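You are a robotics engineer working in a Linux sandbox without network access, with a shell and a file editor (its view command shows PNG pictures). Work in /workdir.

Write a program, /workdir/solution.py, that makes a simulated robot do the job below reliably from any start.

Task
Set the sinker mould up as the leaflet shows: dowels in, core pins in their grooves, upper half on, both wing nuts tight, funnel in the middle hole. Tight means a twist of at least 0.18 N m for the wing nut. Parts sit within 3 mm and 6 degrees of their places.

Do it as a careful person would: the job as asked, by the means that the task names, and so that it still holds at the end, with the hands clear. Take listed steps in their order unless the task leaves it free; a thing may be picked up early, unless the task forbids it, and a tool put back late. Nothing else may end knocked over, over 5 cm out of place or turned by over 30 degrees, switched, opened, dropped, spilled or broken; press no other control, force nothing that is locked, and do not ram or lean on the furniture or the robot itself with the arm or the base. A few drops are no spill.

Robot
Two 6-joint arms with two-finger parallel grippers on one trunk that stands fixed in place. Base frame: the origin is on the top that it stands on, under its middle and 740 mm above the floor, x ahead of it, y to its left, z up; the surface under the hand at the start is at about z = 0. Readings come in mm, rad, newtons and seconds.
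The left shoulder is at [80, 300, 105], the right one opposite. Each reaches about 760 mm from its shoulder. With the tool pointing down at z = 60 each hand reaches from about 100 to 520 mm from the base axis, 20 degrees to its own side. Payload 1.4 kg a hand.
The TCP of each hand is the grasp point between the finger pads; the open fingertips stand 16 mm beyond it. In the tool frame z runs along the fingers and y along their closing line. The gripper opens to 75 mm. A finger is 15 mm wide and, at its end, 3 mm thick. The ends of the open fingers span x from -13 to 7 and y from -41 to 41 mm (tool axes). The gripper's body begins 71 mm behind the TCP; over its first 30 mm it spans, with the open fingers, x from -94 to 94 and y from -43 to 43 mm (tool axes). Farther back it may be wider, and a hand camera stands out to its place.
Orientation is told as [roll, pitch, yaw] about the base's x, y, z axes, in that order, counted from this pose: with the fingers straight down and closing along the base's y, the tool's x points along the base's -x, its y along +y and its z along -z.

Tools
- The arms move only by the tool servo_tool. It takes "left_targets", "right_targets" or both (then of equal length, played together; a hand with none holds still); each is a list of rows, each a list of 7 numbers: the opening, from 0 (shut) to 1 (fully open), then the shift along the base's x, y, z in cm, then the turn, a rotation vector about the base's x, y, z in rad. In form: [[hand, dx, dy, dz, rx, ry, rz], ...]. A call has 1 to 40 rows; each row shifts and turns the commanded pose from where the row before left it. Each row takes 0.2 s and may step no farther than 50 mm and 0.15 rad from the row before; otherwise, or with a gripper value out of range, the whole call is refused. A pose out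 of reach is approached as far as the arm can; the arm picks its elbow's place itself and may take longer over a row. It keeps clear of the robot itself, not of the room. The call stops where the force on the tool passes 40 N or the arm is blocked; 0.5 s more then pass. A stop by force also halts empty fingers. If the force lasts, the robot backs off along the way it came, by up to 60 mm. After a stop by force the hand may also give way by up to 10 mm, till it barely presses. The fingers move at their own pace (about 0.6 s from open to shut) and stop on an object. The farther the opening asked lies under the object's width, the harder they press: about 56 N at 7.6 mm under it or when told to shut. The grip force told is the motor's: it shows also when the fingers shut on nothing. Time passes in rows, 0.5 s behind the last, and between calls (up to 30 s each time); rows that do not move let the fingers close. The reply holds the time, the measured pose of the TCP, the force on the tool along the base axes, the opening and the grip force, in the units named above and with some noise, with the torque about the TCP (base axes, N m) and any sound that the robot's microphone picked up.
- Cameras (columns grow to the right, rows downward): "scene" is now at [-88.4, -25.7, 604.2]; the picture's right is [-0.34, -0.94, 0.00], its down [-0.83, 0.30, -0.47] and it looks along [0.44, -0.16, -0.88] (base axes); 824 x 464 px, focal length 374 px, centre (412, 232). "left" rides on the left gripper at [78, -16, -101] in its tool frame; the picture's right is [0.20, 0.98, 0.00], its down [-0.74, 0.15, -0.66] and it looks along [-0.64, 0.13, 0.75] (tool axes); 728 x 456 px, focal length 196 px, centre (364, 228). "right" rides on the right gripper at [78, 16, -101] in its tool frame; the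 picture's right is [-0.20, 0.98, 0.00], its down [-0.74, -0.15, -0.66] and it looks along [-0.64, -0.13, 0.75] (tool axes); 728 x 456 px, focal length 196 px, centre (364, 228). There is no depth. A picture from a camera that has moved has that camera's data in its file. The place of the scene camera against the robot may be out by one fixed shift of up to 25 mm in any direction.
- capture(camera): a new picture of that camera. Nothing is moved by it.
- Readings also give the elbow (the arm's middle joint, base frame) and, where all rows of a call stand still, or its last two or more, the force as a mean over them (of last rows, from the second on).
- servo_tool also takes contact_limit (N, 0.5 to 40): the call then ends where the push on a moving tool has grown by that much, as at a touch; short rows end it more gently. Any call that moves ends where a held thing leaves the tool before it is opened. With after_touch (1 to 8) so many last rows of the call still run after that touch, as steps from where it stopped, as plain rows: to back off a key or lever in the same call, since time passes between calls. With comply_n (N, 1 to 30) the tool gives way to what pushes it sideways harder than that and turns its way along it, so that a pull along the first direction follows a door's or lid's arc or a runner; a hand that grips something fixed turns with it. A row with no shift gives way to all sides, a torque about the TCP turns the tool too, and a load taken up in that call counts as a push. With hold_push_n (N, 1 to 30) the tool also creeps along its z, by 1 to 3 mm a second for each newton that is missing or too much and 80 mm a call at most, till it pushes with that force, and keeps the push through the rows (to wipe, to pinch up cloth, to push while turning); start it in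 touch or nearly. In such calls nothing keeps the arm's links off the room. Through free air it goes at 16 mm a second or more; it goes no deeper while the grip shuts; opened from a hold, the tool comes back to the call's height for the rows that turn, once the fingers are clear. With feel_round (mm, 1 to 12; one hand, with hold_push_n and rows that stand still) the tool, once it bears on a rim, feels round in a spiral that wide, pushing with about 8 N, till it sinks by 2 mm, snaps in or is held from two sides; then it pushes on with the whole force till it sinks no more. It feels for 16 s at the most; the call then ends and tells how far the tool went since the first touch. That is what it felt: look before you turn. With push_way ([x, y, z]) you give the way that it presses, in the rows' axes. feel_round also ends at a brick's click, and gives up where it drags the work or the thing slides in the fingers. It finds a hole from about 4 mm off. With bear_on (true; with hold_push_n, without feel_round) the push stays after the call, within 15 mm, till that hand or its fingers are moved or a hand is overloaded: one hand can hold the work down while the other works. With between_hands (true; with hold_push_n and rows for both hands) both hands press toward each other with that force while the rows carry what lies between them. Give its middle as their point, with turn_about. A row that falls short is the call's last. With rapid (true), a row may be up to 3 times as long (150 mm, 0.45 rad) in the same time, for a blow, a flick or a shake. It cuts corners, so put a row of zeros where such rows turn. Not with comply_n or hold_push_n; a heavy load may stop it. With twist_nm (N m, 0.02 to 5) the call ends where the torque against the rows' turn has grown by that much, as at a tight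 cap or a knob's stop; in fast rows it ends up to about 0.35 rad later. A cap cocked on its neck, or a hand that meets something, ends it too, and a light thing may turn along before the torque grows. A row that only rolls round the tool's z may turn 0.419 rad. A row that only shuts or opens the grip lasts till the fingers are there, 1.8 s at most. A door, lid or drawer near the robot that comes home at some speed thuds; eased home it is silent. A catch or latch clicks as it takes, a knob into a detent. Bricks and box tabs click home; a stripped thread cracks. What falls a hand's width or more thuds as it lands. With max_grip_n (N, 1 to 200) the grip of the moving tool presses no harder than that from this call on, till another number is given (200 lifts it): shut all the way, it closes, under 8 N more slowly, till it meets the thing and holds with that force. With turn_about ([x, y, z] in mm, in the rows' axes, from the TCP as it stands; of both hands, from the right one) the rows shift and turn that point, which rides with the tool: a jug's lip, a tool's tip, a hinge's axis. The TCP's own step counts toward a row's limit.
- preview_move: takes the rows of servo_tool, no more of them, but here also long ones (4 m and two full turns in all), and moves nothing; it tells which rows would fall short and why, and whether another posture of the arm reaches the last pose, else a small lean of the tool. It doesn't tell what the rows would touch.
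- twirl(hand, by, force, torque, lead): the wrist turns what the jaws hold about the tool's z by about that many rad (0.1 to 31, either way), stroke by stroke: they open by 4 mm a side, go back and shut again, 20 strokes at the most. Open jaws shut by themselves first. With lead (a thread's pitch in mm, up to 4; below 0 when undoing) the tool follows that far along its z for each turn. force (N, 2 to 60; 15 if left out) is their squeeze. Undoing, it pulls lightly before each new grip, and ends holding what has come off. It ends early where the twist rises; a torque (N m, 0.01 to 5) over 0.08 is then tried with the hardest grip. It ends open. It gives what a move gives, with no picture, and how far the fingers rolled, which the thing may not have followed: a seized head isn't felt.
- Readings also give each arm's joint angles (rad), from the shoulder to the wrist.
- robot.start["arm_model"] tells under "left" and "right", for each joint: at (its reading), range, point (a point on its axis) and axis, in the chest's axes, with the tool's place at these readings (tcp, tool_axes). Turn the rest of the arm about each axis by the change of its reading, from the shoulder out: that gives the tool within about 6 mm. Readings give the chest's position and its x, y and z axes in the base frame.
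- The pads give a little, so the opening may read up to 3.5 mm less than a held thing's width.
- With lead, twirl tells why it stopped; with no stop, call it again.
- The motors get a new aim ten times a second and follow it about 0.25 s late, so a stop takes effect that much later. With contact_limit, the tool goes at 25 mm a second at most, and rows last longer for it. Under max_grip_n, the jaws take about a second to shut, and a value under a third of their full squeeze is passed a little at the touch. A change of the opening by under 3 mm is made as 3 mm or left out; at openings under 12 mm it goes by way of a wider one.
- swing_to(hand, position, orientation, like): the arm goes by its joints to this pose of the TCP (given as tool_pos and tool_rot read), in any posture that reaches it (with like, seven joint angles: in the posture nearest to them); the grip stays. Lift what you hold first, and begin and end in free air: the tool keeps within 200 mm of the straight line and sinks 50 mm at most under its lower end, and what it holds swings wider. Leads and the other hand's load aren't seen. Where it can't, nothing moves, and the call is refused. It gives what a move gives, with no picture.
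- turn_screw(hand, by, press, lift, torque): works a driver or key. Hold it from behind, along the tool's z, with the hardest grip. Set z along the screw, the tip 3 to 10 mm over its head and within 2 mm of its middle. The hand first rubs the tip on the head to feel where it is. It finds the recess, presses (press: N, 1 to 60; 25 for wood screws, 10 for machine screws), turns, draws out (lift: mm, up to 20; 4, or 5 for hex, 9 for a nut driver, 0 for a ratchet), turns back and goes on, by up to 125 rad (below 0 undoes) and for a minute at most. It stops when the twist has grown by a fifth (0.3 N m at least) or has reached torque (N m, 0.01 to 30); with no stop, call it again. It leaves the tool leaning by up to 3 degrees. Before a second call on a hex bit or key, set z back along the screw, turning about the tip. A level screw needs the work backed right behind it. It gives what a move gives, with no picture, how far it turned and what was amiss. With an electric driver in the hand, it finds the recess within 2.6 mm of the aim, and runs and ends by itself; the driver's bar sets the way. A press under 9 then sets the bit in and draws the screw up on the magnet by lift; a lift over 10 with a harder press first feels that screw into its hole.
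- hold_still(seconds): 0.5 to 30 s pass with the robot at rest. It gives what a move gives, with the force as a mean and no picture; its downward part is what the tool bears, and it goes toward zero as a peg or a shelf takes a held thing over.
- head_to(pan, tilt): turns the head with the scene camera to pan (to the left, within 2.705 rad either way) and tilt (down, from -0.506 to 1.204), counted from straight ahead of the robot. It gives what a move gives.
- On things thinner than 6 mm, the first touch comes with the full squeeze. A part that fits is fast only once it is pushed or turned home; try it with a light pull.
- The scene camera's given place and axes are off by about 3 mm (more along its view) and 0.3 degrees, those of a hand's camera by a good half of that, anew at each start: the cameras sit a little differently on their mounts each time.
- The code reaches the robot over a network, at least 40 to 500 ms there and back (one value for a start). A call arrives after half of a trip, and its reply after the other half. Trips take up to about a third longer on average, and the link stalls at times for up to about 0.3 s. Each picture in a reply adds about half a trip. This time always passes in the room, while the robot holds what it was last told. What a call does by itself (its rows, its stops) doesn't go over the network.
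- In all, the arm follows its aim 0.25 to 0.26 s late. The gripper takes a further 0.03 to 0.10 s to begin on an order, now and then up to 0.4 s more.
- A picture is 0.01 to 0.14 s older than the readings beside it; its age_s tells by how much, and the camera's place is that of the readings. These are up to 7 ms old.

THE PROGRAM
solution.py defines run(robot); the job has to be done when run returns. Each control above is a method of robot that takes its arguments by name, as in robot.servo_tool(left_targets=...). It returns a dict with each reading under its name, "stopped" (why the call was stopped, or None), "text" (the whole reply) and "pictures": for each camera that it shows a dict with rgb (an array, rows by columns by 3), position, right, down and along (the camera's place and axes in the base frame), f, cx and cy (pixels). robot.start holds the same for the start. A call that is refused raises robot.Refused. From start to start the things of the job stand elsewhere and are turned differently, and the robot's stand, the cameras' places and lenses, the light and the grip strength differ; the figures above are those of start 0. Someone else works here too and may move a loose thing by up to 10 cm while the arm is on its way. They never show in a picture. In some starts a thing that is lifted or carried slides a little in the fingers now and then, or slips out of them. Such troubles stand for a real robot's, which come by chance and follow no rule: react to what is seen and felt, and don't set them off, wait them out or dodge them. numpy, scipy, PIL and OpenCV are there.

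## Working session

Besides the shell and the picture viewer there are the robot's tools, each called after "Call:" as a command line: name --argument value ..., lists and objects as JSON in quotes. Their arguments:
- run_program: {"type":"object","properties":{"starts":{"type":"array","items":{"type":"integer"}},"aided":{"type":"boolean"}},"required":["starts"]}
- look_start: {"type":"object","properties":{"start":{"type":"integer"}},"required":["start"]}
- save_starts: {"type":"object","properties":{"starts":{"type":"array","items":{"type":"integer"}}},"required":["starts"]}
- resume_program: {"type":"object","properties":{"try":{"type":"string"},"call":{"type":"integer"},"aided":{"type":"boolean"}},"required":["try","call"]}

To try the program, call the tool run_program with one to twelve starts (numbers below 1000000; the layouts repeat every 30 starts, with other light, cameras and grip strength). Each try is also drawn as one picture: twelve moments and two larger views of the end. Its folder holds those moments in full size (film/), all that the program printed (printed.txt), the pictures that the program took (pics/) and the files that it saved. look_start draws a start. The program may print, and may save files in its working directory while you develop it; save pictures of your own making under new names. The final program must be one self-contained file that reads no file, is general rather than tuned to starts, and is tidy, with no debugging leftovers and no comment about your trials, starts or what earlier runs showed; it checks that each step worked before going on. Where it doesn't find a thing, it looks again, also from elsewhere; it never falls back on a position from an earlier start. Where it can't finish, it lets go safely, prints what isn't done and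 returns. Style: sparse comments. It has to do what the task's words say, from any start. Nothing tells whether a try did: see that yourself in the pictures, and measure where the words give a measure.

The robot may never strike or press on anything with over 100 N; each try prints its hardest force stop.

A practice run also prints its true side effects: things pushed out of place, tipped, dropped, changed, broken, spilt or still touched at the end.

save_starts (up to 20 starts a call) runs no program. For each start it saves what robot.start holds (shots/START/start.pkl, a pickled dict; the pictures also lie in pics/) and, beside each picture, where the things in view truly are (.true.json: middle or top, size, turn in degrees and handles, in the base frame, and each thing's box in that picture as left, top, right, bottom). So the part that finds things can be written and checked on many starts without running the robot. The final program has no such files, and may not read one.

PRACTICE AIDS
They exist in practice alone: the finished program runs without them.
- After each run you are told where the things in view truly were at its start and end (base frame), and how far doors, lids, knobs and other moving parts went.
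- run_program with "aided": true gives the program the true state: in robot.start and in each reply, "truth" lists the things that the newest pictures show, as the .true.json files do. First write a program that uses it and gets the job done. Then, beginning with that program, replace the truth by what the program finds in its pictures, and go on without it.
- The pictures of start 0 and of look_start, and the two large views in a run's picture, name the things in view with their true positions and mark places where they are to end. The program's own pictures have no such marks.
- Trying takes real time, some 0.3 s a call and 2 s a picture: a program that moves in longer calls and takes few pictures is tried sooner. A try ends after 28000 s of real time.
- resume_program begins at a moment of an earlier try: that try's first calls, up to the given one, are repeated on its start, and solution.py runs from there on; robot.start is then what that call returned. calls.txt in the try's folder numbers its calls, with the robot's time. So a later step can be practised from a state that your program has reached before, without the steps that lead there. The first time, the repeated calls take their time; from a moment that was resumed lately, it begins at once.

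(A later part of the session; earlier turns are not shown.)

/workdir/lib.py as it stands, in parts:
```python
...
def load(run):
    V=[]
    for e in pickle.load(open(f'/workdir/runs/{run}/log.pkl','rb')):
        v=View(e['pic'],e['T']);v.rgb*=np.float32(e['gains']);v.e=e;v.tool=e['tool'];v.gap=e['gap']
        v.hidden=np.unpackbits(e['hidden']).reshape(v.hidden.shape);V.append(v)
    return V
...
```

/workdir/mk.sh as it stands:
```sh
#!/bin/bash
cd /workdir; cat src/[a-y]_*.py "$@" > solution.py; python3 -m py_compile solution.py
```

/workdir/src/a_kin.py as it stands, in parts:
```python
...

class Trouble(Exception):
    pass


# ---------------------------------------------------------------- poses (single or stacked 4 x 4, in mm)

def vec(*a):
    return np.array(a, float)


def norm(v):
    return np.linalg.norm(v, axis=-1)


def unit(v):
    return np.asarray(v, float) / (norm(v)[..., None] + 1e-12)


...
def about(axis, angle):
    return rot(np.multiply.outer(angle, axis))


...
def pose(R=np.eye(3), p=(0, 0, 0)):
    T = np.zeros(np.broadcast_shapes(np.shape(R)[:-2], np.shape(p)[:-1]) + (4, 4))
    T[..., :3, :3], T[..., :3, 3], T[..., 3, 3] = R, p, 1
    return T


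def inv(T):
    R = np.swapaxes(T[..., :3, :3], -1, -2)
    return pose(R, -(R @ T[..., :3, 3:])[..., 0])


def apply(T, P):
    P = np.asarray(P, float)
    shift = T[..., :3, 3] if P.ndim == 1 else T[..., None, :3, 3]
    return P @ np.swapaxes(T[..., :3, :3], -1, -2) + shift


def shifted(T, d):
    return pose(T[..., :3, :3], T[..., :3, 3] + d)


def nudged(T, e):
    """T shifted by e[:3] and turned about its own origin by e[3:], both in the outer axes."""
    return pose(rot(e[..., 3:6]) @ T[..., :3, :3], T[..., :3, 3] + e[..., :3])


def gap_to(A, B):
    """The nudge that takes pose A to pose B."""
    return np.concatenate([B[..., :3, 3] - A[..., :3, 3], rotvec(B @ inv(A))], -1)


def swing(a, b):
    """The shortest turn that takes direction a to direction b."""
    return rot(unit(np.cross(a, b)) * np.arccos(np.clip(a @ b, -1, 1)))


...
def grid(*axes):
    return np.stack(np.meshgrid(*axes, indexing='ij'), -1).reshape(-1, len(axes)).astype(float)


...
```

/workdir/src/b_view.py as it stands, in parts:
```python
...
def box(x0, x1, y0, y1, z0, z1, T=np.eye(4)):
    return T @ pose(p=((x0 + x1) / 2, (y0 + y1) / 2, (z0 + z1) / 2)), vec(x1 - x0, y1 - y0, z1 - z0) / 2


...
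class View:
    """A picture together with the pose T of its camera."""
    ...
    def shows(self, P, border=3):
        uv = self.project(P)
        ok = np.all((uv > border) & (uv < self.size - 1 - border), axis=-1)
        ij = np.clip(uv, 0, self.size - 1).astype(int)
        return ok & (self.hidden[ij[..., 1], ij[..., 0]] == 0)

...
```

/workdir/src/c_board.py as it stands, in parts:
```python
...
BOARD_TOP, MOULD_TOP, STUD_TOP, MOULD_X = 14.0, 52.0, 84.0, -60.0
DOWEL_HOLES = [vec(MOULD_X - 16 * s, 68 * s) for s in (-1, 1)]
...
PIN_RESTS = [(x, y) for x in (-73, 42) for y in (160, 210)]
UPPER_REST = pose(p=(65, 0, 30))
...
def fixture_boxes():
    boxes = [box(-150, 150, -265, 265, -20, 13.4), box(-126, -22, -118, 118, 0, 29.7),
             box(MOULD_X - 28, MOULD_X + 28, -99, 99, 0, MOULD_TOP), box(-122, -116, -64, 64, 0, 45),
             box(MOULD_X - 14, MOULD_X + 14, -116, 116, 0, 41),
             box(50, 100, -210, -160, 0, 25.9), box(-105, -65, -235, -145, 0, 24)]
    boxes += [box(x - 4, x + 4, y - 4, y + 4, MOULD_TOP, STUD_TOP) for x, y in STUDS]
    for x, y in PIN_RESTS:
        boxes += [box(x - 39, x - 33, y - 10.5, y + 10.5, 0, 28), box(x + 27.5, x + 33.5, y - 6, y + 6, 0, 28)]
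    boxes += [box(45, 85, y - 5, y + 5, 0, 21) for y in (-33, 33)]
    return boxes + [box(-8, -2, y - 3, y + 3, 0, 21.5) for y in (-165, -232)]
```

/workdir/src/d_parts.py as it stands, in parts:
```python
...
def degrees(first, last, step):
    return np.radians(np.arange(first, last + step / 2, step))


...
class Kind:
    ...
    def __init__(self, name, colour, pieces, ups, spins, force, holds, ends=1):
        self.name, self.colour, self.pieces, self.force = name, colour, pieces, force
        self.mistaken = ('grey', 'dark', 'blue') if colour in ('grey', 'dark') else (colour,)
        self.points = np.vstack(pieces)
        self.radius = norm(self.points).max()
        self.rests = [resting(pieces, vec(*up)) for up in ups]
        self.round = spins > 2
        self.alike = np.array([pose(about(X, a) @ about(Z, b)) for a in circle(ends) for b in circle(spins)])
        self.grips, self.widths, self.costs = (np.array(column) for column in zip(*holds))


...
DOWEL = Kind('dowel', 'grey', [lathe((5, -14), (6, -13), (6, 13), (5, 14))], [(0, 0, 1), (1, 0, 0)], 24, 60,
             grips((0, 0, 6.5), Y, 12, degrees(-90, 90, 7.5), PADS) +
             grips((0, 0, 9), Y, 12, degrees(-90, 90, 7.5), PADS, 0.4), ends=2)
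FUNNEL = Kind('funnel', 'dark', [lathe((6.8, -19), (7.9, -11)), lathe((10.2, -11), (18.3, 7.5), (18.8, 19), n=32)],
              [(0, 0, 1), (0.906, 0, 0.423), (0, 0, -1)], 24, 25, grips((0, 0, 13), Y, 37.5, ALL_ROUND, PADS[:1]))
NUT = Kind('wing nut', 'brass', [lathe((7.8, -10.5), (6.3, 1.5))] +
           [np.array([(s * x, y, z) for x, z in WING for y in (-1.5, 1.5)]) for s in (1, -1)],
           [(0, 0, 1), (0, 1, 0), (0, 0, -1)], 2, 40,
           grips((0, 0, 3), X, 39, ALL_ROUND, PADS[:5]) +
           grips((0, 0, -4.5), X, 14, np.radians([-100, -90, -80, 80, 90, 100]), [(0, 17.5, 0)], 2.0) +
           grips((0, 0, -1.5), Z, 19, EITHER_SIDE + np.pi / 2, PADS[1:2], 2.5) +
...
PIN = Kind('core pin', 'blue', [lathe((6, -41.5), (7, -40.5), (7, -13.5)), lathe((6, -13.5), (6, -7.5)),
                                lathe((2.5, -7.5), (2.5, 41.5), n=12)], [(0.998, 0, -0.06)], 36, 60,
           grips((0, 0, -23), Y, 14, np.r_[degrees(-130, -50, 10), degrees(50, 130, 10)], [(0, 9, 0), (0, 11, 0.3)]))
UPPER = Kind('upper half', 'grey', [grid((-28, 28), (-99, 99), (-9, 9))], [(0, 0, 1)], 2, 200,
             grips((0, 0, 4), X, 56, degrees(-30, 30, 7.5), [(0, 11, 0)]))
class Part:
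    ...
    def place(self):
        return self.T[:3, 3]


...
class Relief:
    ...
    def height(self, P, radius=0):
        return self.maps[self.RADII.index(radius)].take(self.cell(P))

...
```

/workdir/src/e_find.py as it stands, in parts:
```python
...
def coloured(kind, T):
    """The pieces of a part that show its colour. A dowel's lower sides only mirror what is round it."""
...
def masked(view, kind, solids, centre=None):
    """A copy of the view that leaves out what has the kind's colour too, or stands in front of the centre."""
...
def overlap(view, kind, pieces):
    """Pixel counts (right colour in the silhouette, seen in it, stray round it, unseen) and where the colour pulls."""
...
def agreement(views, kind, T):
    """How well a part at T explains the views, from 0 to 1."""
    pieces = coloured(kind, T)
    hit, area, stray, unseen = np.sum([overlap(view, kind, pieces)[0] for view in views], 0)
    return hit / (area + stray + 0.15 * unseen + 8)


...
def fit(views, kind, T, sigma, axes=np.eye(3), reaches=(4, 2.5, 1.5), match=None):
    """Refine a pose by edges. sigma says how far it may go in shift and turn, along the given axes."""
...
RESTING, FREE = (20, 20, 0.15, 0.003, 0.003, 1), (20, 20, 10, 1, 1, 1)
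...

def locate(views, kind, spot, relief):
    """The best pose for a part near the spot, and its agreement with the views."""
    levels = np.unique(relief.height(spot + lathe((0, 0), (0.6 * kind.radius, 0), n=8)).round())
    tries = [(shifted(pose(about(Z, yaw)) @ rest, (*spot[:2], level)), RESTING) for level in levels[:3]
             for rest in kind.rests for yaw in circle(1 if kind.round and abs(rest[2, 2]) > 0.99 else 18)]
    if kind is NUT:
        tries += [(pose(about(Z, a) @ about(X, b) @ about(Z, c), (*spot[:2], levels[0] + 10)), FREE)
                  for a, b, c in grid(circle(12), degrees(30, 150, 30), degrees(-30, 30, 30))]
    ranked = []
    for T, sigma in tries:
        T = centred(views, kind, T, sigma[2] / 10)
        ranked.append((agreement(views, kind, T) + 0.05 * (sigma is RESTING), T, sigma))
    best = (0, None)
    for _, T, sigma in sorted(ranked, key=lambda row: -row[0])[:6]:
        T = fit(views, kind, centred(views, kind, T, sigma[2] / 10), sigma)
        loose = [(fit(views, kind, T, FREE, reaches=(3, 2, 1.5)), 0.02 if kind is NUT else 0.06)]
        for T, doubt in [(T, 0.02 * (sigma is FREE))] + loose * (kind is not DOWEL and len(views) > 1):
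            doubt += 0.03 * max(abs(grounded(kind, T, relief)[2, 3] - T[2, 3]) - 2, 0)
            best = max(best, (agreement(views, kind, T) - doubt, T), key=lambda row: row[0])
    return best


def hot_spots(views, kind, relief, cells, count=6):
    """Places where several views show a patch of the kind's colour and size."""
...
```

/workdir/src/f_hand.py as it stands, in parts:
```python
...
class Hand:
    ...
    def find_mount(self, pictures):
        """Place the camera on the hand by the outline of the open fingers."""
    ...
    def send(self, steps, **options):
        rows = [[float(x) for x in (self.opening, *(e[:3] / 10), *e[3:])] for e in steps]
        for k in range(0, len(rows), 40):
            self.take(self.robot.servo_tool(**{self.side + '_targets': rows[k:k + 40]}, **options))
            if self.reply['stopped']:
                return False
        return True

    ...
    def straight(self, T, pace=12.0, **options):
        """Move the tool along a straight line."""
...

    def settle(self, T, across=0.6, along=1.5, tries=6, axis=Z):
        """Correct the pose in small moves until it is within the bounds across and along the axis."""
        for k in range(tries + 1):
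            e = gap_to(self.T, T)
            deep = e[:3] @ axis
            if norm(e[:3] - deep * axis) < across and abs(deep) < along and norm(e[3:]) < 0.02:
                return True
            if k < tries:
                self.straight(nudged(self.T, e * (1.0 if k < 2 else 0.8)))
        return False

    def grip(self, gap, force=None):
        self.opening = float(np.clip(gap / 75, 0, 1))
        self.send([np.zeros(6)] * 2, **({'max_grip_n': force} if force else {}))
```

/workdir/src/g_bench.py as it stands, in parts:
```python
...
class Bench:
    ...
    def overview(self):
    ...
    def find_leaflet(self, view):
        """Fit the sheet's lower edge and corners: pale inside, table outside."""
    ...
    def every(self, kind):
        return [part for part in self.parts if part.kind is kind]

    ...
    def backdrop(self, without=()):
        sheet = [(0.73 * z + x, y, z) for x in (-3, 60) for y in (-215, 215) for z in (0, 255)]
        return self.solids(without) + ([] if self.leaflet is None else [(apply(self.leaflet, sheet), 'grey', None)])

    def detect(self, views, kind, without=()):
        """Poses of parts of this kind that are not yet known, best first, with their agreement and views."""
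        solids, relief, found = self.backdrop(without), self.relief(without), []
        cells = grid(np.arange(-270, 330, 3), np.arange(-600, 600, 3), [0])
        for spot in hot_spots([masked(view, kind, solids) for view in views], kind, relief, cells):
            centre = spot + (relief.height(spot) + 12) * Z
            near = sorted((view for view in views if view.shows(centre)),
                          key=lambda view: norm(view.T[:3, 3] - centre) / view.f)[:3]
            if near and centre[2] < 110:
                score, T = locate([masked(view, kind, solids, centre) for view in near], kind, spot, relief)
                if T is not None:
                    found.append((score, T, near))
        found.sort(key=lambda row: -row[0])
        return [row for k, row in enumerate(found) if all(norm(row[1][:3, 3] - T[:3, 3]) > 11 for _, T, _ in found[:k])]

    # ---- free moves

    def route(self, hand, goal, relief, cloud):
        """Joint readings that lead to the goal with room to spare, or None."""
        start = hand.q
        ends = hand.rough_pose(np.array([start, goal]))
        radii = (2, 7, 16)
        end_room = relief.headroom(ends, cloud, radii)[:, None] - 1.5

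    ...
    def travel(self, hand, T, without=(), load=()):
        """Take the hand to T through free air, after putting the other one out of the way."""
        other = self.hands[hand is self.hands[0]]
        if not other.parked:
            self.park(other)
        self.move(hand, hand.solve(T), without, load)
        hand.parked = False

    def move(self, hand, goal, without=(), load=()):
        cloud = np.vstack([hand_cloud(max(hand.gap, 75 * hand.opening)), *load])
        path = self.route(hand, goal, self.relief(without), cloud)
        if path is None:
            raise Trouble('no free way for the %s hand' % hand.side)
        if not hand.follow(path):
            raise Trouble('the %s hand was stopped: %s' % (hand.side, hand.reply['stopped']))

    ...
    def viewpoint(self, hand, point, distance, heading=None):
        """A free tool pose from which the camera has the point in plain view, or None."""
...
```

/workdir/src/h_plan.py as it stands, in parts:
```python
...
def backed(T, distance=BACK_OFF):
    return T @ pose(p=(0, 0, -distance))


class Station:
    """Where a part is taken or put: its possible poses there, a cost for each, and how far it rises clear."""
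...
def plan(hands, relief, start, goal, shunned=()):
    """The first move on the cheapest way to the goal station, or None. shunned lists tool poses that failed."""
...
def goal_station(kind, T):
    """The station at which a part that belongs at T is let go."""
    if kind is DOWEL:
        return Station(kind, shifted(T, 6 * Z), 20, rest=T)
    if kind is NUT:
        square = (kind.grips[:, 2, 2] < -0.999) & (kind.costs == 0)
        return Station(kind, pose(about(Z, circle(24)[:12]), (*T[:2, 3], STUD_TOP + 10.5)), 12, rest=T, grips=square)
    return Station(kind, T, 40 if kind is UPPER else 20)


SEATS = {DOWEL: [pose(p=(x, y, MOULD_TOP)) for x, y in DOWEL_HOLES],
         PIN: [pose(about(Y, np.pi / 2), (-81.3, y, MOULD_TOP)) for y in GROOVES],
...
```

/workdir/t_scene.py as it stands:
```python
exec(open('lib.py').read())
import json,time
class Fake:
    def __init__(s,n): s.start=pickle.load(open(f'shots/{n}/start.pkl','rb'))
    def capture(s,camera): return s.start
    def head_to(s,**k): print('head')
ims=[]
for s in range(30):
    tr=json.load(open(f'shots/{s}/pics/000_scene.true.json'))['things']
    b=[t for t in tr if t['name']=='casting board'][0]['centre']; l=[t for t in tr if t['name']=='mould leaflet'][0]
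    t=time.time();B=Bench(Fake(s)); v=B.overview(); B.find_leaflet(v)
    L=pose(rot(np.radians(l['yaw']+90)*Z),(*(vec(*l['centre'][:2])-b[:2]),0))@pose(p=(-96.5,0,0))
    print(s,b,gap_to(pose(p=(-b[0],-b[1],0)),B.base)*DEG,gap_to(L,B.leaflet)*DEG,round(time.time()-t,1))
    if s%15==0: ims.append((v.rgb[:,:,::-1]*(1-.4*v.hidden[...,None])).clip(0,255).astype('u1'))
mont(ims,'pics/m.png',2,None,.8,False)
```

View /workdir/start0/pics/000_scene.png

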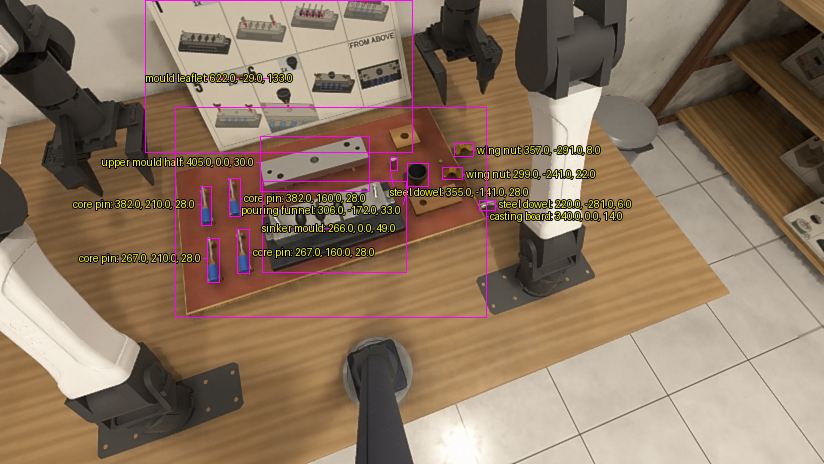

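```bash
cd /workdir && cat t_d.py && cat runs/010_start0/calls.txt | head -20 && ls runs/010_start0 && python3 -c "
import json;print(json.load(open('shots/0/pics/000_scene.true.json')) if False else '')" ; ls shots/0 shots/0/pics; cat shots/0/pics/*scene.true.json | head -c 2500
```

```text
exec(open('t_scene.py').read().split('ims=[]')[0])
import sys
NAMES={FUNNEL:'pouring funnel',NUT:'wing nut',DOWEL:'steel dowel'}
def bench(s,V):
    B=Bench(Fake(s)); B.leaflet=V[0].e['leaflet']
    B.parts=[Part(UPPER,UPPER_REST)]+[Part(PIN,pose(about(Y,np.pi/2),(x,y,28))) for x,y in PIN_RESTS]
    return B
if __name__=='__main__':
  ims=[]
  for s in map(int,sys.argv[1:]):
    V=load(f'010_start{s}'); B=bench(s,V); S=[v for v in V if v.e['tag'] in('survey','scene')]
    for kind,n in ((FUNNEL,1),(NUT,2),(DOWEL,2)):
        t0=time.time(); F=B.detect(S,kind); tr=[t for t in V[0].e['truth'] if t['name']==NAMES[kind]]
        out=[]
        for k,(sc,T,near) in enumerate(F):
            t=min(tr,key=lambda t:norm(t['centre']-T[:3,3])); d=norm(t['centre']-T[:3,3])
            out.append('%.2f(%.1f,%d/%d)'%(sc,d,np.degrees(np.arccos(T[2,2])),t['tilt']) if d<15 else '%.2f@%d,%d'%(sc,*T[:2,3]))
            if k<n: B.parts.append(Part(kind,T)); ims.append(crop(near[0],T[:3,3],marks=[outline(near[0],coloured(kind,T)).point]))
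        print(s,kind.name,' '.join(out),'t%.1f'%(time.time()-t0))
  mont(ims,'pics/m.png',10,None,1,False)
1 0.1 s capture
2 2.3 s capture
3 3.1 s capture
4 3.4 s capture
5 3.6 s capture
6 3.9 s capture
7 7.5 s servo_tool
8 9.6 s servo_tool
9 9.8 s capture
10 12.2 s servo_tool
11 12.4 s capture
12 14.6 s servo_tool
13 14.8 s capture
14 17.4 s servo_tool
15 17.6 s capture
16 20.5 s servo_tool
17 20.7 s capture
18 24.6 s servo_tool
19 24.8 s capture
20 29.2 s servo_tool
calls.txt
film
film.png
log.pkl
pics
printed.txt
solution.py

shots/0:
pics
start.pkl

shots/0/pics:
000_left.json
000_left.png
000_left.true.json
000_right.json
000_right.png
000_right.true.json
000_scene.json
000_scene.png
000_scene.true.json
{"time_s": 0.0, "things": [{"name": "core pin", "centre": [267.0, 210.0, 28.0], "size": [14.0, 14.0, 83.0], "yaw": -90.0, "tilt": 90, "foot_top_z": [21.0, 35.0], "box": [207, 238, 219, 282]}, {"name": "core pin", "centre": [267.0, 160.0, 28.0], "size": [14.0, 14.0, 83.0], "yaw": -90.0, "tilt": 90, "foot_top_z": [21.0, 35.0], "box": [237, 229, 249, 273]}, {"name": "core pin", "centre": [382.0, 210.0, 28.0], "size": [14.0, 14.0, 83.0], "yaw": -90.0, "tilt": 90, "foot_top_z": [21.0, 35.0], "box": [201, 186, 211, 225]}, {"name": "core pin", "centre": [382.0, 160.0, 28.0], "size": [14.0, 14.0, 83.0], "yaw": -90.0, "tilt": 90, "foot_top_z": [21.0, 35.0], "box": [229, 178, 240, 216]}, {"name": "steel dowel", "centre": [355.0, -141.0, 28.0], "size": [12.0, 12.0, 28.0], "yaw": 32.0, "tilt": 0, "foot_top_z": [14.0, 42.0], "box": [390, 157, 397, 170]}, {"name": "steel dowel", "centre": [220.0, -281.0, 6.0], "size": [12.0, 12.0, 28.0], "yaw": 180.0, "tilt": 90, "foot_top_z": [-2.0, 14.0], "box": [479, 200, 495, 210]}, {"name": "upper mould half", "centre": [405.0, 0.0, 30.0], "size":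 [198.0, 56.0, 18.0], "yaw": -90.0, "tilt": 0, "foot_top_z": [21.0, 39.0], "box": [260, 136, 369, 191]}, {"name": "pouring funnel", "centre": [306.0, -172.0, 33.0], "size": [38.0, 38.0, 38.0], "yaw": 29.0, "tilt": 0, "foot_top_z": [14.0, 52.0], "box": [407, 163, 428, 186]}, {"name": "wing nut", "centre": [357.0, -291.0, 8.0], "size": [39.0, 16.0, 21.0], "yaw": -91.0, "tilt": 90, "foot_top_z": [0.0, 16.0], "box": [454, 143, 473, 156]}, {"name": "wing nut", "centre": [299.0, -241.0, 22.0], "size": [39.0, 16.0, 21.0], "yaw": -115.0, "tilt": 90, "foot_top_z": [14.0, 30.0], "box": [442, 167, 462, 179]}, {"name": "casting board", "centre": [340.0, 0.0, 14.0], "size": [530.0, 300.0, 28.0], "yaw": -90.0, "tilt": 0, "foot_top_z": [0.0, 28.0], "box": [175, 107, 486, 317]}, {"name": "sinker mould", "centre": [266.0, 0.0, 49.0], "size": [236.0, 104.0, 70.0], "yaw": -90.0, "tilt": 0, "foot_top_z": [14.0, 84.0], "box": [262, 181, 406, 272]}, {"name": "mould leaflet", "centre": [622.0, -29.0, 133.0], "size": [420.0, 193.0, 265.0], "yaw": -88.0, "tilt": 0, "foot_top_z": [0.0, 265.0], "box": [145, 0, 412, 152]}]}
```

```bash
cd /workdir && python3 - <<'E'
import re
s=open('src/g_bench.py').read()
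a=s.index("    def detect(self"); b=s.index("    # ---- free moves")
s=s[:a]+s[b:]
open('src/g_bench.py','w').write(s)
E
cat > src/i_eyes.py <<'E'


# ---------------------------------------------------------------- finding the parts and keeping track of them

FIRST_LOOKS = [(-40, -130, 0.6), (-130, -230, 0), (30, -260, 0), (110, -110, 0.6), (-40, 130, -0.6), (90, 130, 0)]
MORE_LOOKS = [(x, y, turn) for x in (-170, -50, 70, 150) for y in (-340, -230, -120, 0, 120, 230, 340) for turn in (-0.8, 0.8)]


class Lost(Trouble):
    pass


class Eyes:
    def __init__(self, bench):
        self.bench, self.views = bench, []

    def glance(self, point, distance, heading=None):
        """A picture of the point by whichever hand is better placed, or None."""
        bench = self.bench
        for hand in sorted(bench.hands, key=lambda hand: norm(hand.foot() - point) - 80 * (not hand.parked)):
            T = bench.viewpoint(hand, point, distance, heading)
            if T is not None:
                try:
                    bench.travel(hand, T)
                except NoWay:
                    continue
                view = bench.look(hand)
                self.views = self.views[-7:] + [view]
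                return view
        return None

    def candidates(self, kind, views):
        """Poses of parts of this kind that are not yet known, best first."""
        solids, relief, found = self.bench.backdrop(), self.bench.relief(), []
        cells = grid(np.arange(-270, 330, 3), np.arange(-450, 450, 3), [0])
        for spot in hot_spots([masked(view, kind, solids) for view in views], kind, relief, cells, len(SEATS[kind]) + 4):
            centre = spot + (relief.height(spot) + 12) * Z
            near = sorted((view for view in views if view.shows(centre)),
                          key=lambda view: norm(view.T[:3, 3] - centre) / view.f)[:3]
            if near and centre[2] < 110:
                found.append(locate([masked(view, kind, solids, centre) for view in near], kind, spot, relief))
        found = sorted((row for row in found if row[0] > 0.3), key=lambda row: -row[0])
        return [T for k, (_, T) in enumerate(found) if all(norm(T[:3, 3] - S[:3, 3]) > 11 for _, S in found[:k])]

    def clear_views(self, part, views):
        solids = self.bench.backdrop([part])
        return [masked(view, part.kind, solids, part.place) for view in views]

    def examine(self, part):
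        """Look at a part closely from two sides and place it anew. False if it isn't there."""
        bench, part.views = self.bench, []
        spot = part.place.copy()
        foot = min((hand.foot() for hand in bench.hands), key=lambda foot: norm(foot - spot))
        bearing = np.arctan2(*(spot - foot)[1::-1])
        for turn in (-0.8, 0.8, 0):
            view = self.glance(part.place, 60, bearing + turn)
            if view is not None and view.shows(part.place):
                part.views.append(view)
                score, T = locate(self.clear_views(part, part.views), part.kind, part.place, bench.relief([part]))
                note('examine', part, score, T)
                if score > 0.4:
                    part.T = T
                if len(part.views) > 1 and not 0.3 < score < 0.8:
                    break
        return len(part.views) > 1 and score > part.kind.sure

    def refresh(self, part, view):
        """Refine a part's pose with one more picture; it must still be where it was."""
        views = self.clear_views(part, part.views[-2:] + [view])
        T = fit(views, part.kind, part.T, (3, 3, 0.5, 0.02, 0.02, 0.2))
        note('refresh', part, agreement(views[-1:], part.kind, T), T)
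        if agreement(views[-1:], part.kind, T) < 0.4 or norm(T[:3, 3] - part.place) > 4:
            raise Lost('the %s is not where it was' % part.kind.name)
        part.T = T

    def adopt(self, kind, views):
        """Add what the views show of the missing parts of a kind, where a close look bears it out."""
        bench = self.bench
        for T in self.candidates(kind, views)[:len(SEATS[kind]) + 2]:
            if len(bench.every(kind)) < len(SEATS[kind]):
                bench.parts.append(Part(kind, T))
                if not self.examine(bench.parts[-1]):
                    bench.parts.pop()
        return len(bench.every(kind)) == len(SEATS[kind])

    def search(self, kind, near=vec(0, -200, 0)):
        """Look round, first near the given place, till all parts of the kind are known."""
        looks = sorted(MORE_LOOKS, key=lambda look: norm(vec(*look[:2]) - near[:2]))
        looks = [(*near[:2], -0.8), (*near[:2], 0.8)] + looks[::2] + looks[1::2]
        for k in range(0, len(looks), 3):
            views = [self.glance(vec(x, y, 0), 125, heading) for x, y, heading in looks[k:k + 3]]
            if self.adopt(kind, [view for view in views if view is not None] + [self.bench.overview()]):
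                return True
        return False

    def survey(self):
        bench = self.bench
        bench.find_leaflet(bench.overview())
        for hand in bench.hands:
            hand.find_mount([(bench.robot.capture(camera=hand.side)['pictures'][hand.side], hand.gap) for _ in range(2)])
        bench.parts = [Part(UPPER, UPPER_REST)] + [Part(PIN, pose(about(Y, np.pi / 2), (x, y, 28))) for x, y in PIN_RESTS]
        views = [self.glance(vec(x, y, 0), 125, heading) for x, y, heading in FIRST_LOOKS]
        views = [view for view in views if view is not None] + [bench.overview()]
        for kind in (FUNNEL, NUT, DOWEL):
            if not self.adopt(kind, views):
                self.search(kind)
E
python3 - <<'E'
s=open('/workdir/src/a_kin.py').read()
s=s.replace("""class Trouble(Exception):
    pass
""","""class Trouble(Exception):
    pass


class NoWay(Trouble):
    pass
""")
open('/workdir/src/a_kin.py','w').write(s)
s=open('/workdir/src/g_bench.py').read()
s=s.replace("raise Trouble('no free way","raise NoWay('no free way")
open('/workdir/src/g_bench.py','w').write(s)
s=open('/workdir/src/d_parts.py').read()
s=s.replace("        self.round = spins > 2\n","        self.round, self.sure = spins > 2, 0.55\n")
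open('/workdir/src/d_parts.py','w').write(s)
E
cat > dev_common.py <<'E'


import pickle, time
np.set_printoptions(precision=2, suppress=True, linewidth=170)
DEG = vec(1, 1, 1, 57.3, 57.3, 57.3)
LOG = []
NAMES = {'funnel': 'pouring funnel', 'wing nut': 'wing nut', 'dowel': 'steel dowel', 'core pin': 'core pin', 'upper half': 'upper mould half'}
class Spy:
    def __init__(self, robot):
        self.r, self.start, self.Refused, self.truth, self.n = robot, robot.start, robot.Refused, robot.start.get('truth', []), 0
        b = [t for t in self.truth if t['name'] == 'casting board']
        self.b = vec(*b[0]['centre'][:2], 0) if b else np.zeros(3)
    def __getattr__(self, name):
        def call(**kw):
            self.n += 1
            r = getattr(self.r, name)(**kw)
            if name == 'capture': self.truth = r.get('truth', [])
            else:
                if r.get('stopped') or 'sound' in r['text'].lower() or 'heard' in r['text'].lower(): print('   #%d' % self.n, name, 'STOP', r.get('stopped'), [l for l in r['text'].split('\n') if 'sound' in l.lower() or 'heard' in l.lower()])
            return r
        return call
    def true(self, kind, p):
        c = [t for t in self.truth if t['name'] == NAMES[kind.name]]
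        if not c: return None
        t = min(c, key=lambda t: norm(vec(*t['centre']) - self.b - p))
        return vec(*t['centre']) - self.b, t['tilt'], t['yaw']
SPY = None
def spy(robot):
    global SPY
    SPY = Spy(robot)
    return SPY
def keep(view, tag='', **kw):
    ok, jpg = cv2.imencode('.png', view.picture['rgb'])
    LOG.append(dict(pic=dict(view.picture, rgb=None), png=jpg, T=view.T, tool=view.tool, gap=getattr(view, 'gap', 0), tag=tag, n=SPY.n,
                    truth=[dict(t, centre=vec(*t['centre']) - SPY.b) for t in SPY.truth],
                    gains=view.rgb.sum((0, 1)) / view.picture['rgb'].sum((0, 1)), hidden=np.packbits(view.hidden > 0), **kw))
_look, _over = Bench.look, Bench.overview
def look(self, hand, *a, **k):
    v = _look(self, hand, *a, **k); keep(v, hand.side, parts=[(p.kind.name, p.T) for p in self.parts], fit=v.fit); return v
def over(self):
    v = _over(self); keep(v, 'scene', base=self.base, leaflet=self.leaflet); return v
Bench.look, Bench.overview = look, over
def tilt(T): return np.degrees(np.arccos(np.clip(T[2, 2], -1, 1)))
def note(what, part, score=0, T=None, *more):
    T = part.T if T is None else T
    t = SPY.true(part.kind, T[:3, 3])
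    print('#%d' % SPY.n, what, part.kind.name, '%.2f' % score, T[:3, 3].round(1), 't%.0f' % tilt(T), '' if t is None else '| err %s t%s' % ((T[:3, 3] - t[0]).round(1), t[1]), *more)
def save():
    pickle.dump(LOG, open('log.pkl', 'wb'))
E
python3 - <<'E'
s=open('/workdir/lib.py').read()
s=s.replace("""        v=View(e['pic'],e['T']);v.rgb*=np.float32(e['gains']);v.e=e;v.tool=e['tool'];v.gap=e['gap']
        v.hidden=np.unpackbits""","""        if 'png' in e: e['pic']['rgb']=cv2.imdecode(e['png'],1)
        v=View(e['pic'],e['T']);v.rgb*=np.float32(e['gains']);v.e=e;v.tool=e['tool'];v.gap=e['gap']
        v.hidden=np.unpackbits""")
open('/workdir/lib.py','w').write(s)
E
cat > dev_exp6.py <<'E'
def run(robot):
    robot = spy(robot)
    try:
        B = Bench(robot); E = Eyes(B); E.survey()
        part = max(B.every(DOWEL), key=lambda p: abs(p.T[2, 2]))
        seat = SEATS[DOWEL][0]
        m = plan(B.hands, B.relief([part]), Station(DOWEL, part.T, 20), goal_station(DOWEL, seat))
        h = m.hand; rel = inv(part.T) @ m.start @ m.grip
        h.grip(m.width + 12)
        B.travel(h, backed(part.T @ rel))
        E.refresh(part, B.look(h))
        G = part.T @ rel
        def st(tag, T=None):
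            print('#%d' % SPY.n, tag, 'T', h.T[:3, 3].round(1), '' if T is None else (gap_to(T, h.T) * DEG).round(1), 'F', h.force, 'M', h.torque, 'gap', h.gap)
        h.straight(backed(G, 18)); st('near', backed(G, 18))
        h.straight(G); st('at', G); B.look(h); st('seen', G)
        h.settle(G, 1.0, 1.0, 3); st('settled', G)
        h.grip(0, 60); st('shut', G); print(h.reply['text'])
        v = B.look(h, loaded=True); note('shut', part); st('seen', G)
        held = inv(h.T) @ part.T; print('held', held[:3, 3], held[:3, 2])
        held[1, 3] = 0; held[:3, :3] = swing(held[:3, 2], unit(held[:3, 2] * (1, 0, 1))) @ held[:3, :3]
        h.straight(shifted(h.T, 20 * Z)); B.look(h, loaded=True); note('lifted', part, 0, h.T @ held)
        cover = [apply(held, p) for p in DOWEL.pieces]
        H = pose(swing(m.end[:3, 2] * np.sign(m.end[2, 2]), Z) @ m.end[:3, :3], seat[:3, 3] + 14 * Z)
        B.travel(h, shifted(H, 20 * Z) @ inv(held), [part], cover); B.look(h, cover, True); note('over', part, 0, h.T @ held)
        G = shifted(H, 3 * Z) @ inv(held)
        h.straight(G); B.look(h, cover, True); st('hover', G); h.settle(G, 0.6, 1.2, 4); st('settled', G)
        B.look(h, cover, True); note('hover', part, 0, h.T @ held)
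        for k in range(5):
            h.send([vec(0, 0, -2, 0, 0, 0)] + [np.zeros(6)] * 3); st('down', H @ inv(held))
        B.look(h, cover, True); note('down', part, 0, h.T @ held)
        if gap_to(H @ inv(held), h.T)[2] > -2.5:
            h.send([np.zeros(6)] * 4, hold_push_n=12, feel_round=4, push_way=[0, 0, -1]); st('felt', H @ inv(held)); print(h.reply['text'][:600])
            B.look(h, cover, True); note('felt', part, 0, h.T @ held)
        h.grip(m.width + 10); st('open', H @ inv(held)); B.look(h, cover, True); note('open', part, 0, h.T @ held)
        h.straight(backed(h.T)); B.look(h); part.T = seat; note('left', part)
    finally:
        save()
E
./mk.sh dev_common.py dev_exp6.py
```

```text
(no output)
```

Call:
run_program --starts '[0,3]' --aided true

```text
start 0: the program ran to its end; ended at 117 s after 74 calls; force stops 0; side effects: none; picture: runs/012_start0/film.png
truly, at the start (base frame, mm): core pin middle [267.0, 210.0, 28.0], turned -90.0 degrees; core pin middle [267.0, 160.0, 28.0], turned -90.0 degrees; core pin middle [382.0, 210.0, 28.0], turned -90.0 degrees; core pin middle [382.0, 160.0, 28.0], turned -90.0 degrees; steel dowel middle [355.0, -141.0, 28.0], turned 32.0 degrees; steel dowel middle [220.0, -281.0, 6.0], turned 180.0 degrees; upper mould half middle [405.0, 0.0, 30.0], turned -90.0 degrees; pouring funnel middle [306.0, -172.0, 33.0], turned 29.0 degrees; wing nut middle [357.0, -291.0, 8.0], turned -91.0 degrees; wing nut middle [299.0, -241.0, 22.0], turned -115.0 degrees; casting board middle [340.0, 0.0, 14.0], turned -90.0 degrees; sinker mould middle [266.0, 0.0, 49.0], turned -90.0 degrees; mould leaflet middle [622.0, -29.0, 133.0], turned -88.0 degrees
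truly, at the end (base frame, mm): core pin middle [267.0, 210.0, 28.0], turned -90.0 degrees; core pin middle [267.0, 160.0, 28.0], turned -90.0 degrees; core pin middle [382.0, 210.0, 28.0], turned -90.0 degrees; core pin middle [382.0, 160.0, 28.0], turned -90.0 degrees; steel dowel middle [296.0, -68.0, 54.0], turned 18.0 degrees; steel dowel middle [220.0, -281.0, 6.0], turned 180.0 degrees; upper mould half middle [405.0, 0.0, 30.0], turned -90.0 degrees; pouring funnel middle [306.0, -172.0, 33.0], turned 29.0 degrees; wing nut middle [357.0, -291.0, 8.0], turned -91.0 degrees; wing nut middle [299.0, -241.0, 22.0], turned -115.0 degrees; sinker mould middle [266.0, 0.0, 49.0], turned -90.0 degrees; casting board middle [340.0, 0.0, 14.0], turned -90.0 degrees; mould leaflet middle [622.0, -29.0, 133.0], turned -88.0 degrees
.2 -0.4 -0.3] F [-2.63 -1.57 -0.03] M [ 0.04 -0.03  0.03] gap 10.4
t: 97.9
left_tool_pos: [214.3, 536.1, 159.4]
left_tool_rot: [0.007, -0.309, 1.011]
left_contact_force: [0.7, -0.2, 0.0]
left_mean force: [0.42, 0.56, -0.02]
left_torque: [-0.01, 0.01, 0.04]
left_finger_gap: 74.9
left_grip_force: 0.1
left_joint angles: [-0.988, -0.072, 0.0, 1.751, 1.155, 1.583, 0.021]
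left_elbow: [61.0, 301.0, 368.0]
right_tool_pos: [353.9, -139.9, 39.2]
right_tool_rot: [0.019, -0.004, 0.985]
right_contact_force: [-2.5, 0.2, -1.0]
right_mean force: [-2.63, -1.57, -0.03]
right_torque: [0.04, -0.03, 0.03]
right_finger_gap: 10.4
right_grip_force: 56.0
right_joint angles: [0.545, 0.435, 0.0, 1.635, 1.075, 1.552, -0.44]
right_elbow: [172.1, -232.1, 343.8]
right joints allow a turn about the tool's z of: [2.618, -1.571]
chest position: [-0.1, -0.1, 105.0]
chest axes: [[1.0, 0.0, 0.0], [0.0, 1.0, 0.0], [0.0, 0.0, 1.0]]
head pan, tilt: [-0.346, 1.082]
#55 shut dowel 0.00 [  15.2 -141.    26.7] t0 | err [ 1.2 -1.  -1.3] t0
#55 seen T [  15.1 -139.    39.3] [-0.2  2.  -0.9  0.1 -0.3 -0. ] F [-2.63 -1.57 -0.03] M [ 0.04 -0.03  0.03] gap 10.4
held [ 1.65 -1.16 12.6 ] [-0.01 -0.   -1.  ]
#57 lifted dowel 0.00 [  13.7 -140.9   42.9] t1 | err [-0.3  0.1 -1.1] t1
#59 over dowel 0.00 [-42.1 -73.   86. ] t1 | err [-0.1  0.  -1. ] t1
#61 hover T [-42.3 -67.5  84.5] [ 0.6 -0.7  2.9 -0.1 -0.4 -0.3] F [4.2 4.  2.4] M [-0.12  0.01 -0.03] gap 10.4
#63 settled T [-43.2 -67.   81.2] [-0.3 -0.1 -0.4  0.1 -0.   0.1] F [-0.3 -0.4 -0.7] M [-0.03  0.    0.02] gap 10.4
#64 hover dowel 0.00 [-43.9 -67.7  69.6] t0 | err [-0.9  0.3 -1.4] t0
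#65 down T [-42.7 -66.6  82. ] [ 0.2  0.3  3.4  0.3 -0.2  0. ] F [1.71 1.46 0.37] M [-0.02  0.02  0.02] gap 10.4
#66 down T [-42.7 -66.9  80.4] [ 0.2 -0.   1.8  0.3 -0.2  0. ] F [0.84 0.59 0.83] M [-0.03  0.   -0.04] gap 10.4
#67 down T [-43.1 -67.6  78.3] [-0.2 -0.7 -0.3  0.1 -0.1  0. ] F [0.79 0.6  0.43] M [-0.03  0.   -0.03] gap 10.4
#68 down T [-42.9 -66.8  77.1] [ 0.   0.1 -1.5  0.3 -0.1  0. ] F [0.   0.25 0.58] M [-0.02  0.04 -0.01] gap 10.4
#69 down T [-42.9 -67.   74.8] [-0.1 -0.2 -3.9  0.2 -0.1  0. ] F [-0.71 -0.37 -0.12] M [-0.03  0.   -0.02] gap 10.4
#70 down dowel 0.00 [-44.4 -68.3  62.2] t0 | err [-0.4 -0.3 -1.8] t0
#71 open T [-43.3 -67.2  74.7] [-0.4 -0.3 -3.9  0.2 -0.1  0. ] F [-0.22  0.15  0.33] M [ 0.    0.02 -0.01] gap 21.6
#72 open dowel 0.00 [-44.3 -68.3  62.1] t0 | err [-0.3 -0.3  8.1] t0
#74 left dowel 0.00 [-44. -68.  52.] t0 | err [ 0.  0. -2.] t0

start 3: the program ran to its end; ended at 126 s after 78 calls; force stops 0; side effects: none; picture: runs/012_start3/film.png
truly, at the start (base frame, mm): core pin middle [267.0, 260.0, 28.0], turned -90.0 degrees; core pin middle [267.0, 210.0, 28.0], turned -90.0 degrees; core pin middle [382.0, 260.0, 28.0], turned -90.0 degrees; core pin middle [382.0, 210.0, 28.0], turned -90.0 degrees; steel dowel middle [373.0, -245.0, 14.0], turned 123.0 degrees; steel dowel middle [461.0, -137.0, 28.0], turned 157.0 degrees; upper mould half middle [405.0, 50.0, 30.0], turned -90.0 degrees; pouring funnel middle [484.0, 14.0, 33.0], turned 164.0 degrees; wing nut middle [172.0, -104.0, 9.0], turned 4.0 degrees; wing nut middle [183.0, -218.0, 11.0], turned 176.0 degrees; casting board middle [340.0, 50.0, 14.0], turned -90.0 degrees; sinker mould middle [266.0, 50.0, 49.0], turned -90.0 degrees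; mould leaflet middle [632.0, 61.0, 133.0], turned -90.0 degrees
truly, at the end (base frame, mm): core pin middle [268.0, 260.0, 28.0], turned -90.0 degrees; core pin middle [268.0, 210.0, 28.0], turned -90.0 degrees; core pin middle [383.0, 260.0, 28.0], turned -90.0 degrees; core pin middle [383.0, 210.0, 28.0], turned -90.0 degrees; steel dowel middle [373.0, -245.0, 14.0], turned 123.0 degrees; steel dowel middle [296.0, -18.0, 54.0], turned -179.0 degrees; upper mould half middle [405.0, 50.0, 30.0], turned -90.0 degrees; pouring funnel middle [484.0, 14.0, 33.0], turned 164.0 degrees; wing nut middle [172.0, -104.0, 9.0], turned 4.0 degrees; wing nut middle [183.0, -218.0, 11.0], turned 176.0 degrees; sinker mould middle [266.0, 50.0, 49.0], turned -90.0 degrees; casting board middle [340.0, 50.0, 14.0], turned -90.0 degrees; mould leaflet middle [632.0, 61.0, 133.0], turned -90.0 degrees
 44.8] [0.6 0.4 1.  0.  0.  0.1] F [-1.69 -0.57 -0.18] M [ 0.   -0.04 -0.02] gap 10.5
t: 105.6
left_tool_pos: [211.3, 534.4, 160.1]
left_tool_rot: [0.003, -0.3, 0.997]
left_contact_force: [0.8, 1.2, 0.5]
left_mean force: [0.4, 0.45, 0.26]
left_torque: [-0.03, -0.01, 0.02]
left_finger_gap: 74.9
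left_grip_force: 0.0
left_joint angles: [-0.995, -0.075, 0.0, 1.751, 1.166, 1.576, 0.002]
left_elbow: [59.8, 300.0, 368.1]
right_tool_pos: [460.8, -137.5, 44.7]
right_tool_rot: [0.028, -0.155, 1.039]
right_contact_force: [-0.6, -0.9, -0.1]
right_mean force: [-1.69, -0.57, -0.18]
right_torque: [0.0, -0.04, -0.02]
right_finger_gap: 10.5
right_grip_force: 56.0
right_joint angles: [0.401, 0.7, 0.0, 1.182, 1.152, 1.457, -0.634]
right_elbow: [234.9, -226.0, 307.2]
right joints allow a turn about the tool's z of: [2.793, -1.396]
chest position: [0.1, -0.0, 104.9]
chest axes: [[1.0, 0.0, 0.0], [0.0, 1.0, 0.0], [0.0, 0.0, 1.0]]
head pan, tilt: [-0.079, 0.859]
#59 shut dowel 0.00 [ 121.3 -187.2   26.9] t0 | err [ 0.3 -0.2 -1.1] t1
#59 seen T [ 121.4 -187.9   44.2] [0.8 0.5 0.4 0.1 0.1 0.1] F [-1.69 -0.57 -0.18] M [ 0.   -0.04 -0.02] gap 10.5
held [ 1.7   0.41 17.26] [-0.13  0.   -0.99]
#61 lifted dowel 0.00 [ 122.7 -186.9   44.6] t0 | err [ 0.7  0.1 -1.4] t1
#63 over dowel 0.00 [-45.3 -67.6  83.2] t1 | err [ 0.7  0.4 -0.8] t1
#65 hover T [-44.9 -70.4  86.5] [-0.8 -1.9  0.1 -0.2  0.  -0.2] F [-1.4 -0.6  1.2] M [-0.04  0.06 -0.04] gap 10.1
#67 settled T [-44.5 -68.1  87.1] [-0.3  0.4  0.8  0.3 -0.2  0. ] F [-0.6 -1.   0.4] M [ 0.01  0.02 -0.01] gap 10.1
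#68 hover dowel 0.00 [-43.3 -67.8  69.9] t0 | err [-0.3  0.2 -1.1] t1
#69 down T [-42.4 -67.6  87.2] [ 1.7  0.9  3.8  0.4 -0.7 -0.1] F [0.63 0.69 0.77] M [-0.02  0.02  0.02] gap 10.1
#70 down T [-42.5 -67.3  85.5] [ 1.7  1.2  2.1  0.4 -0.8 -0.2] F [0.8  0.67 0.75] M [-0.02  0.04  0.02] gap 10.1
#71 down T [-42.7 -67.   83. ] [ 1.4  1.5 -0.3  0.4 -0.7 -0.1] F [0.99 0.76 0.88] M [0.   0.08 0.03] gap 10.1
#72 down T [-43.8 -68.5  80.9] [ 0.4  0.1 -2.5  0.2 -0.5 -0.1] F [0.84 1.07 0.54] M [-0.01  0.06  0.02] gap 10.1
#73 down T [-43.6 -69.1  79.6] [ 0.6 -0.5 -3.8  0.1 -0.5 -0.2] F [0.74 1.08 1.07] M [-0.03  0.09  0.  ] gap 10.1
#74 down dowel 0.00 [-43.6 -68.3  62.3] t0 | err [ 0.4 -0.3 -0.7] t1
#75 open T [-43.5 -68.2  78.8] [ 0.7  0.3 -4.5  0.4 -0.5 -0.1] F [0.92 1.23 0.57] M [-0.02  0.06  0.03] gap 22.4
#76 open dowel 0.00 [-43.3 -67.8  61.6] t1 | err [0.7 0.2 7.6] t0
#78 left dowel 0.00 [-44. -68.  52.] t0 | err [ 0.  0. -2.] t0
```

```bash
cd /workdir
python3 - <<'E'
s=open('/workdir/src/e_find.py').read()
s=s.replace("""    pieces = coloured(kind, T)
    hit, area, stray, unseen = np.sum([overlap(view, kind, pieces)[0] for view in views], 0)
""","""    patches = [(kind, coloured(kind, T))] + [(NUT, [apply(T, PIN.pieces[1])])] * (kind is PIN)
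    hit, area, stray, unseen = np.sum([overlap(view, *patch)[0] for view in views for patch in patches], 0)
""")
s=s.replace("def locate(views, kind, spot, relief):","def locate(views, kind, spot, relief, guess=None):")
s=s.replace("""    ranked = []
    for T, sigma in tries:""","""    ranked = []
    for T, sigma in tries + [(guess, RESTING)] * (guess is not None):""")
open('/workdir/src/e_find.py','w').write(s)
s=open('/workdir/src/c_board.py').read()
s=s.replace("box(-150, 150, -265, 265, -20, 13.4)","box(-150, 150, -265, 265, -20, BOARD_TOP)")
open('/workdir/src/c_board.py','w').write(s)
s=open('/workdir/src/i_eyes.py').read()
s=s.replace("score, T = locate(self.clear_views(part, part.views), part.kind, part.place, bench.relief([part]))","score, T = locate(self.clear_views(part, part.views), part.kind, part.place, bench.relief([part]), part.T)")
open('/workdir/src/i_eyes.py','w').write(s)
s=open('/workdir/src/h_plan.py').read()
s=s.replace("pose(p=(x, y, MOULD_TOP)) for x, y in DOWEL_HOLES","pose(p=(x, y, MOULD_TOP + 2)) for x, y in DOWEL_HOLES")
s=s.replace("shifted(T, 6 * Z), 20, rest=T)","shifted(T, 4 * Z), 20, rest=T)")
open('/workdir/src/h_plan.py','w').write(s)
s=open('/workdir/src/f_hand.py').read()
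a=s.index("    def settle"); b=s.index("    def grip")
s=s[:a]+'''    def glide(self, T, way, run=9.0, across=0.8, rounds=2):
        """Come to T along a way in short steps, which keeps the slack in the joints on one side."""
        for _ in range(rounds):
            self.straight(shifted(T, -run * way))
            for left in (0.6 * run, 0.3 * run, 0):
                e = gap_to(self.T, shifted(T, -left * way))
                self.straight(nudged(self.T, 0.75 * e + 0.25 * np.r_[e[:3] @ way * way, 0, 0, 0]))
            miss = T[:3, 3] - self.T[:3, 3]
            if norm(miss - miss @ way * way) < across:
                break

'''+s[b:]
open('/workdir/src/f_hand.py','w').write(s)
E
cat > t_up.py <<'E'
exec(open('t_d.py').read().split("if __name__")[0])
for s in map(int,sys.argv[1:]):
    V=load(f'010_start{s}'); B=bench(s,V); S=[v for v in V if v.e['tag'] in('survey',)]
    for p in B.parts:
        solids=B.backdrop([p]); near=sorted([v for v in S if v.shows(p.place)],key=lambda v:norm(v.T[:3,3]-p.place))[:3]
        t0=time.time(); W=[masked(v,p.kind,solids,p.place) for v in near]
        sc,T=locate(W,p.kind,p.place,B.relief([p]),p.T)
        print(s,p.kind.name,len(near),'%.2f %.2f'%(sc,agreement(W,p.kind,p.T)),(T[:3,3]-p.place).round(1),T[:3,2],T[:3,0] if p.kind is UPPER else '','t%.1f'%(time.time()-t0))
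E
python3 t_up.py 0 3 9
```

```text
0 upper half 3 0.85 0.92 [ 0.5 -1.1 -7. ] [-0. -0.  1.] [-1.  0. -0.] t0.3
0 core pin 2 0.54 0.71 [-0.5  3.8 -0. ] [ 1.    0.09 -0.  ]  t0.2
0 core pin 1 0.78 0.72 [-1.5 14.2 -7.8] [ 1.    0.06 -0.06]  t0.1
0 core pin 3 0.63 0.78 [0.1 0.1 0. ] [ 1. -0. -0.]  t0.2
0 core pin 3 0.68 0.80 [ 0.4  3.7 -7.8] [ 1.    0.02 -0.06]  t0.2
3 upper half 3 0.89 0.89 [ 4.6 -1.3 -7. ] [-0.  0.  1.] [-1.  0. -0.] t0.2
3 core pin 2 0.77 0.71 [-0.7 11.4 -7.8] [ 1.    0.   -0.06]  t0.1
3 core pin 1 0.75 0.71 [-1.  13.3 -7.8] [ 1.    0.04 -0.06]  t0.1
3 core pin 3 0.63 0.78 [-0.1  0.3  0.1] [ 1.  0. -0.]  t0.2
3 core pin 3 0.71 0.79 [ 0.7  3.2 -7.8] [ 1.    0.01 -0.06]  t0.2
9 upper half 3 0.88 0.91 [ 3.7 -0.9 -7. ] [-0. -0.  1.] [-1. -0. -0.] t0.2
9 core pin 2 0.55 0.72 [-1.   0.1  0. ] [ 1.   -0.02 -0.  ]  t0.1
9 core pin 1 0.76 0.72 [-0.9 12.6 -7.8] [ 1.    0.02 -0.06]  t0.1
9 core pin 3 0.67 0.79 [-0.7  0.7 -2.8] [ 0.99  0.03 -0.14]  t0.2
9 core pin 3 0.68 0.79 [ 0.5  3.3 -7.8] [ 1.    0.01 -0.06]  t0.2
```

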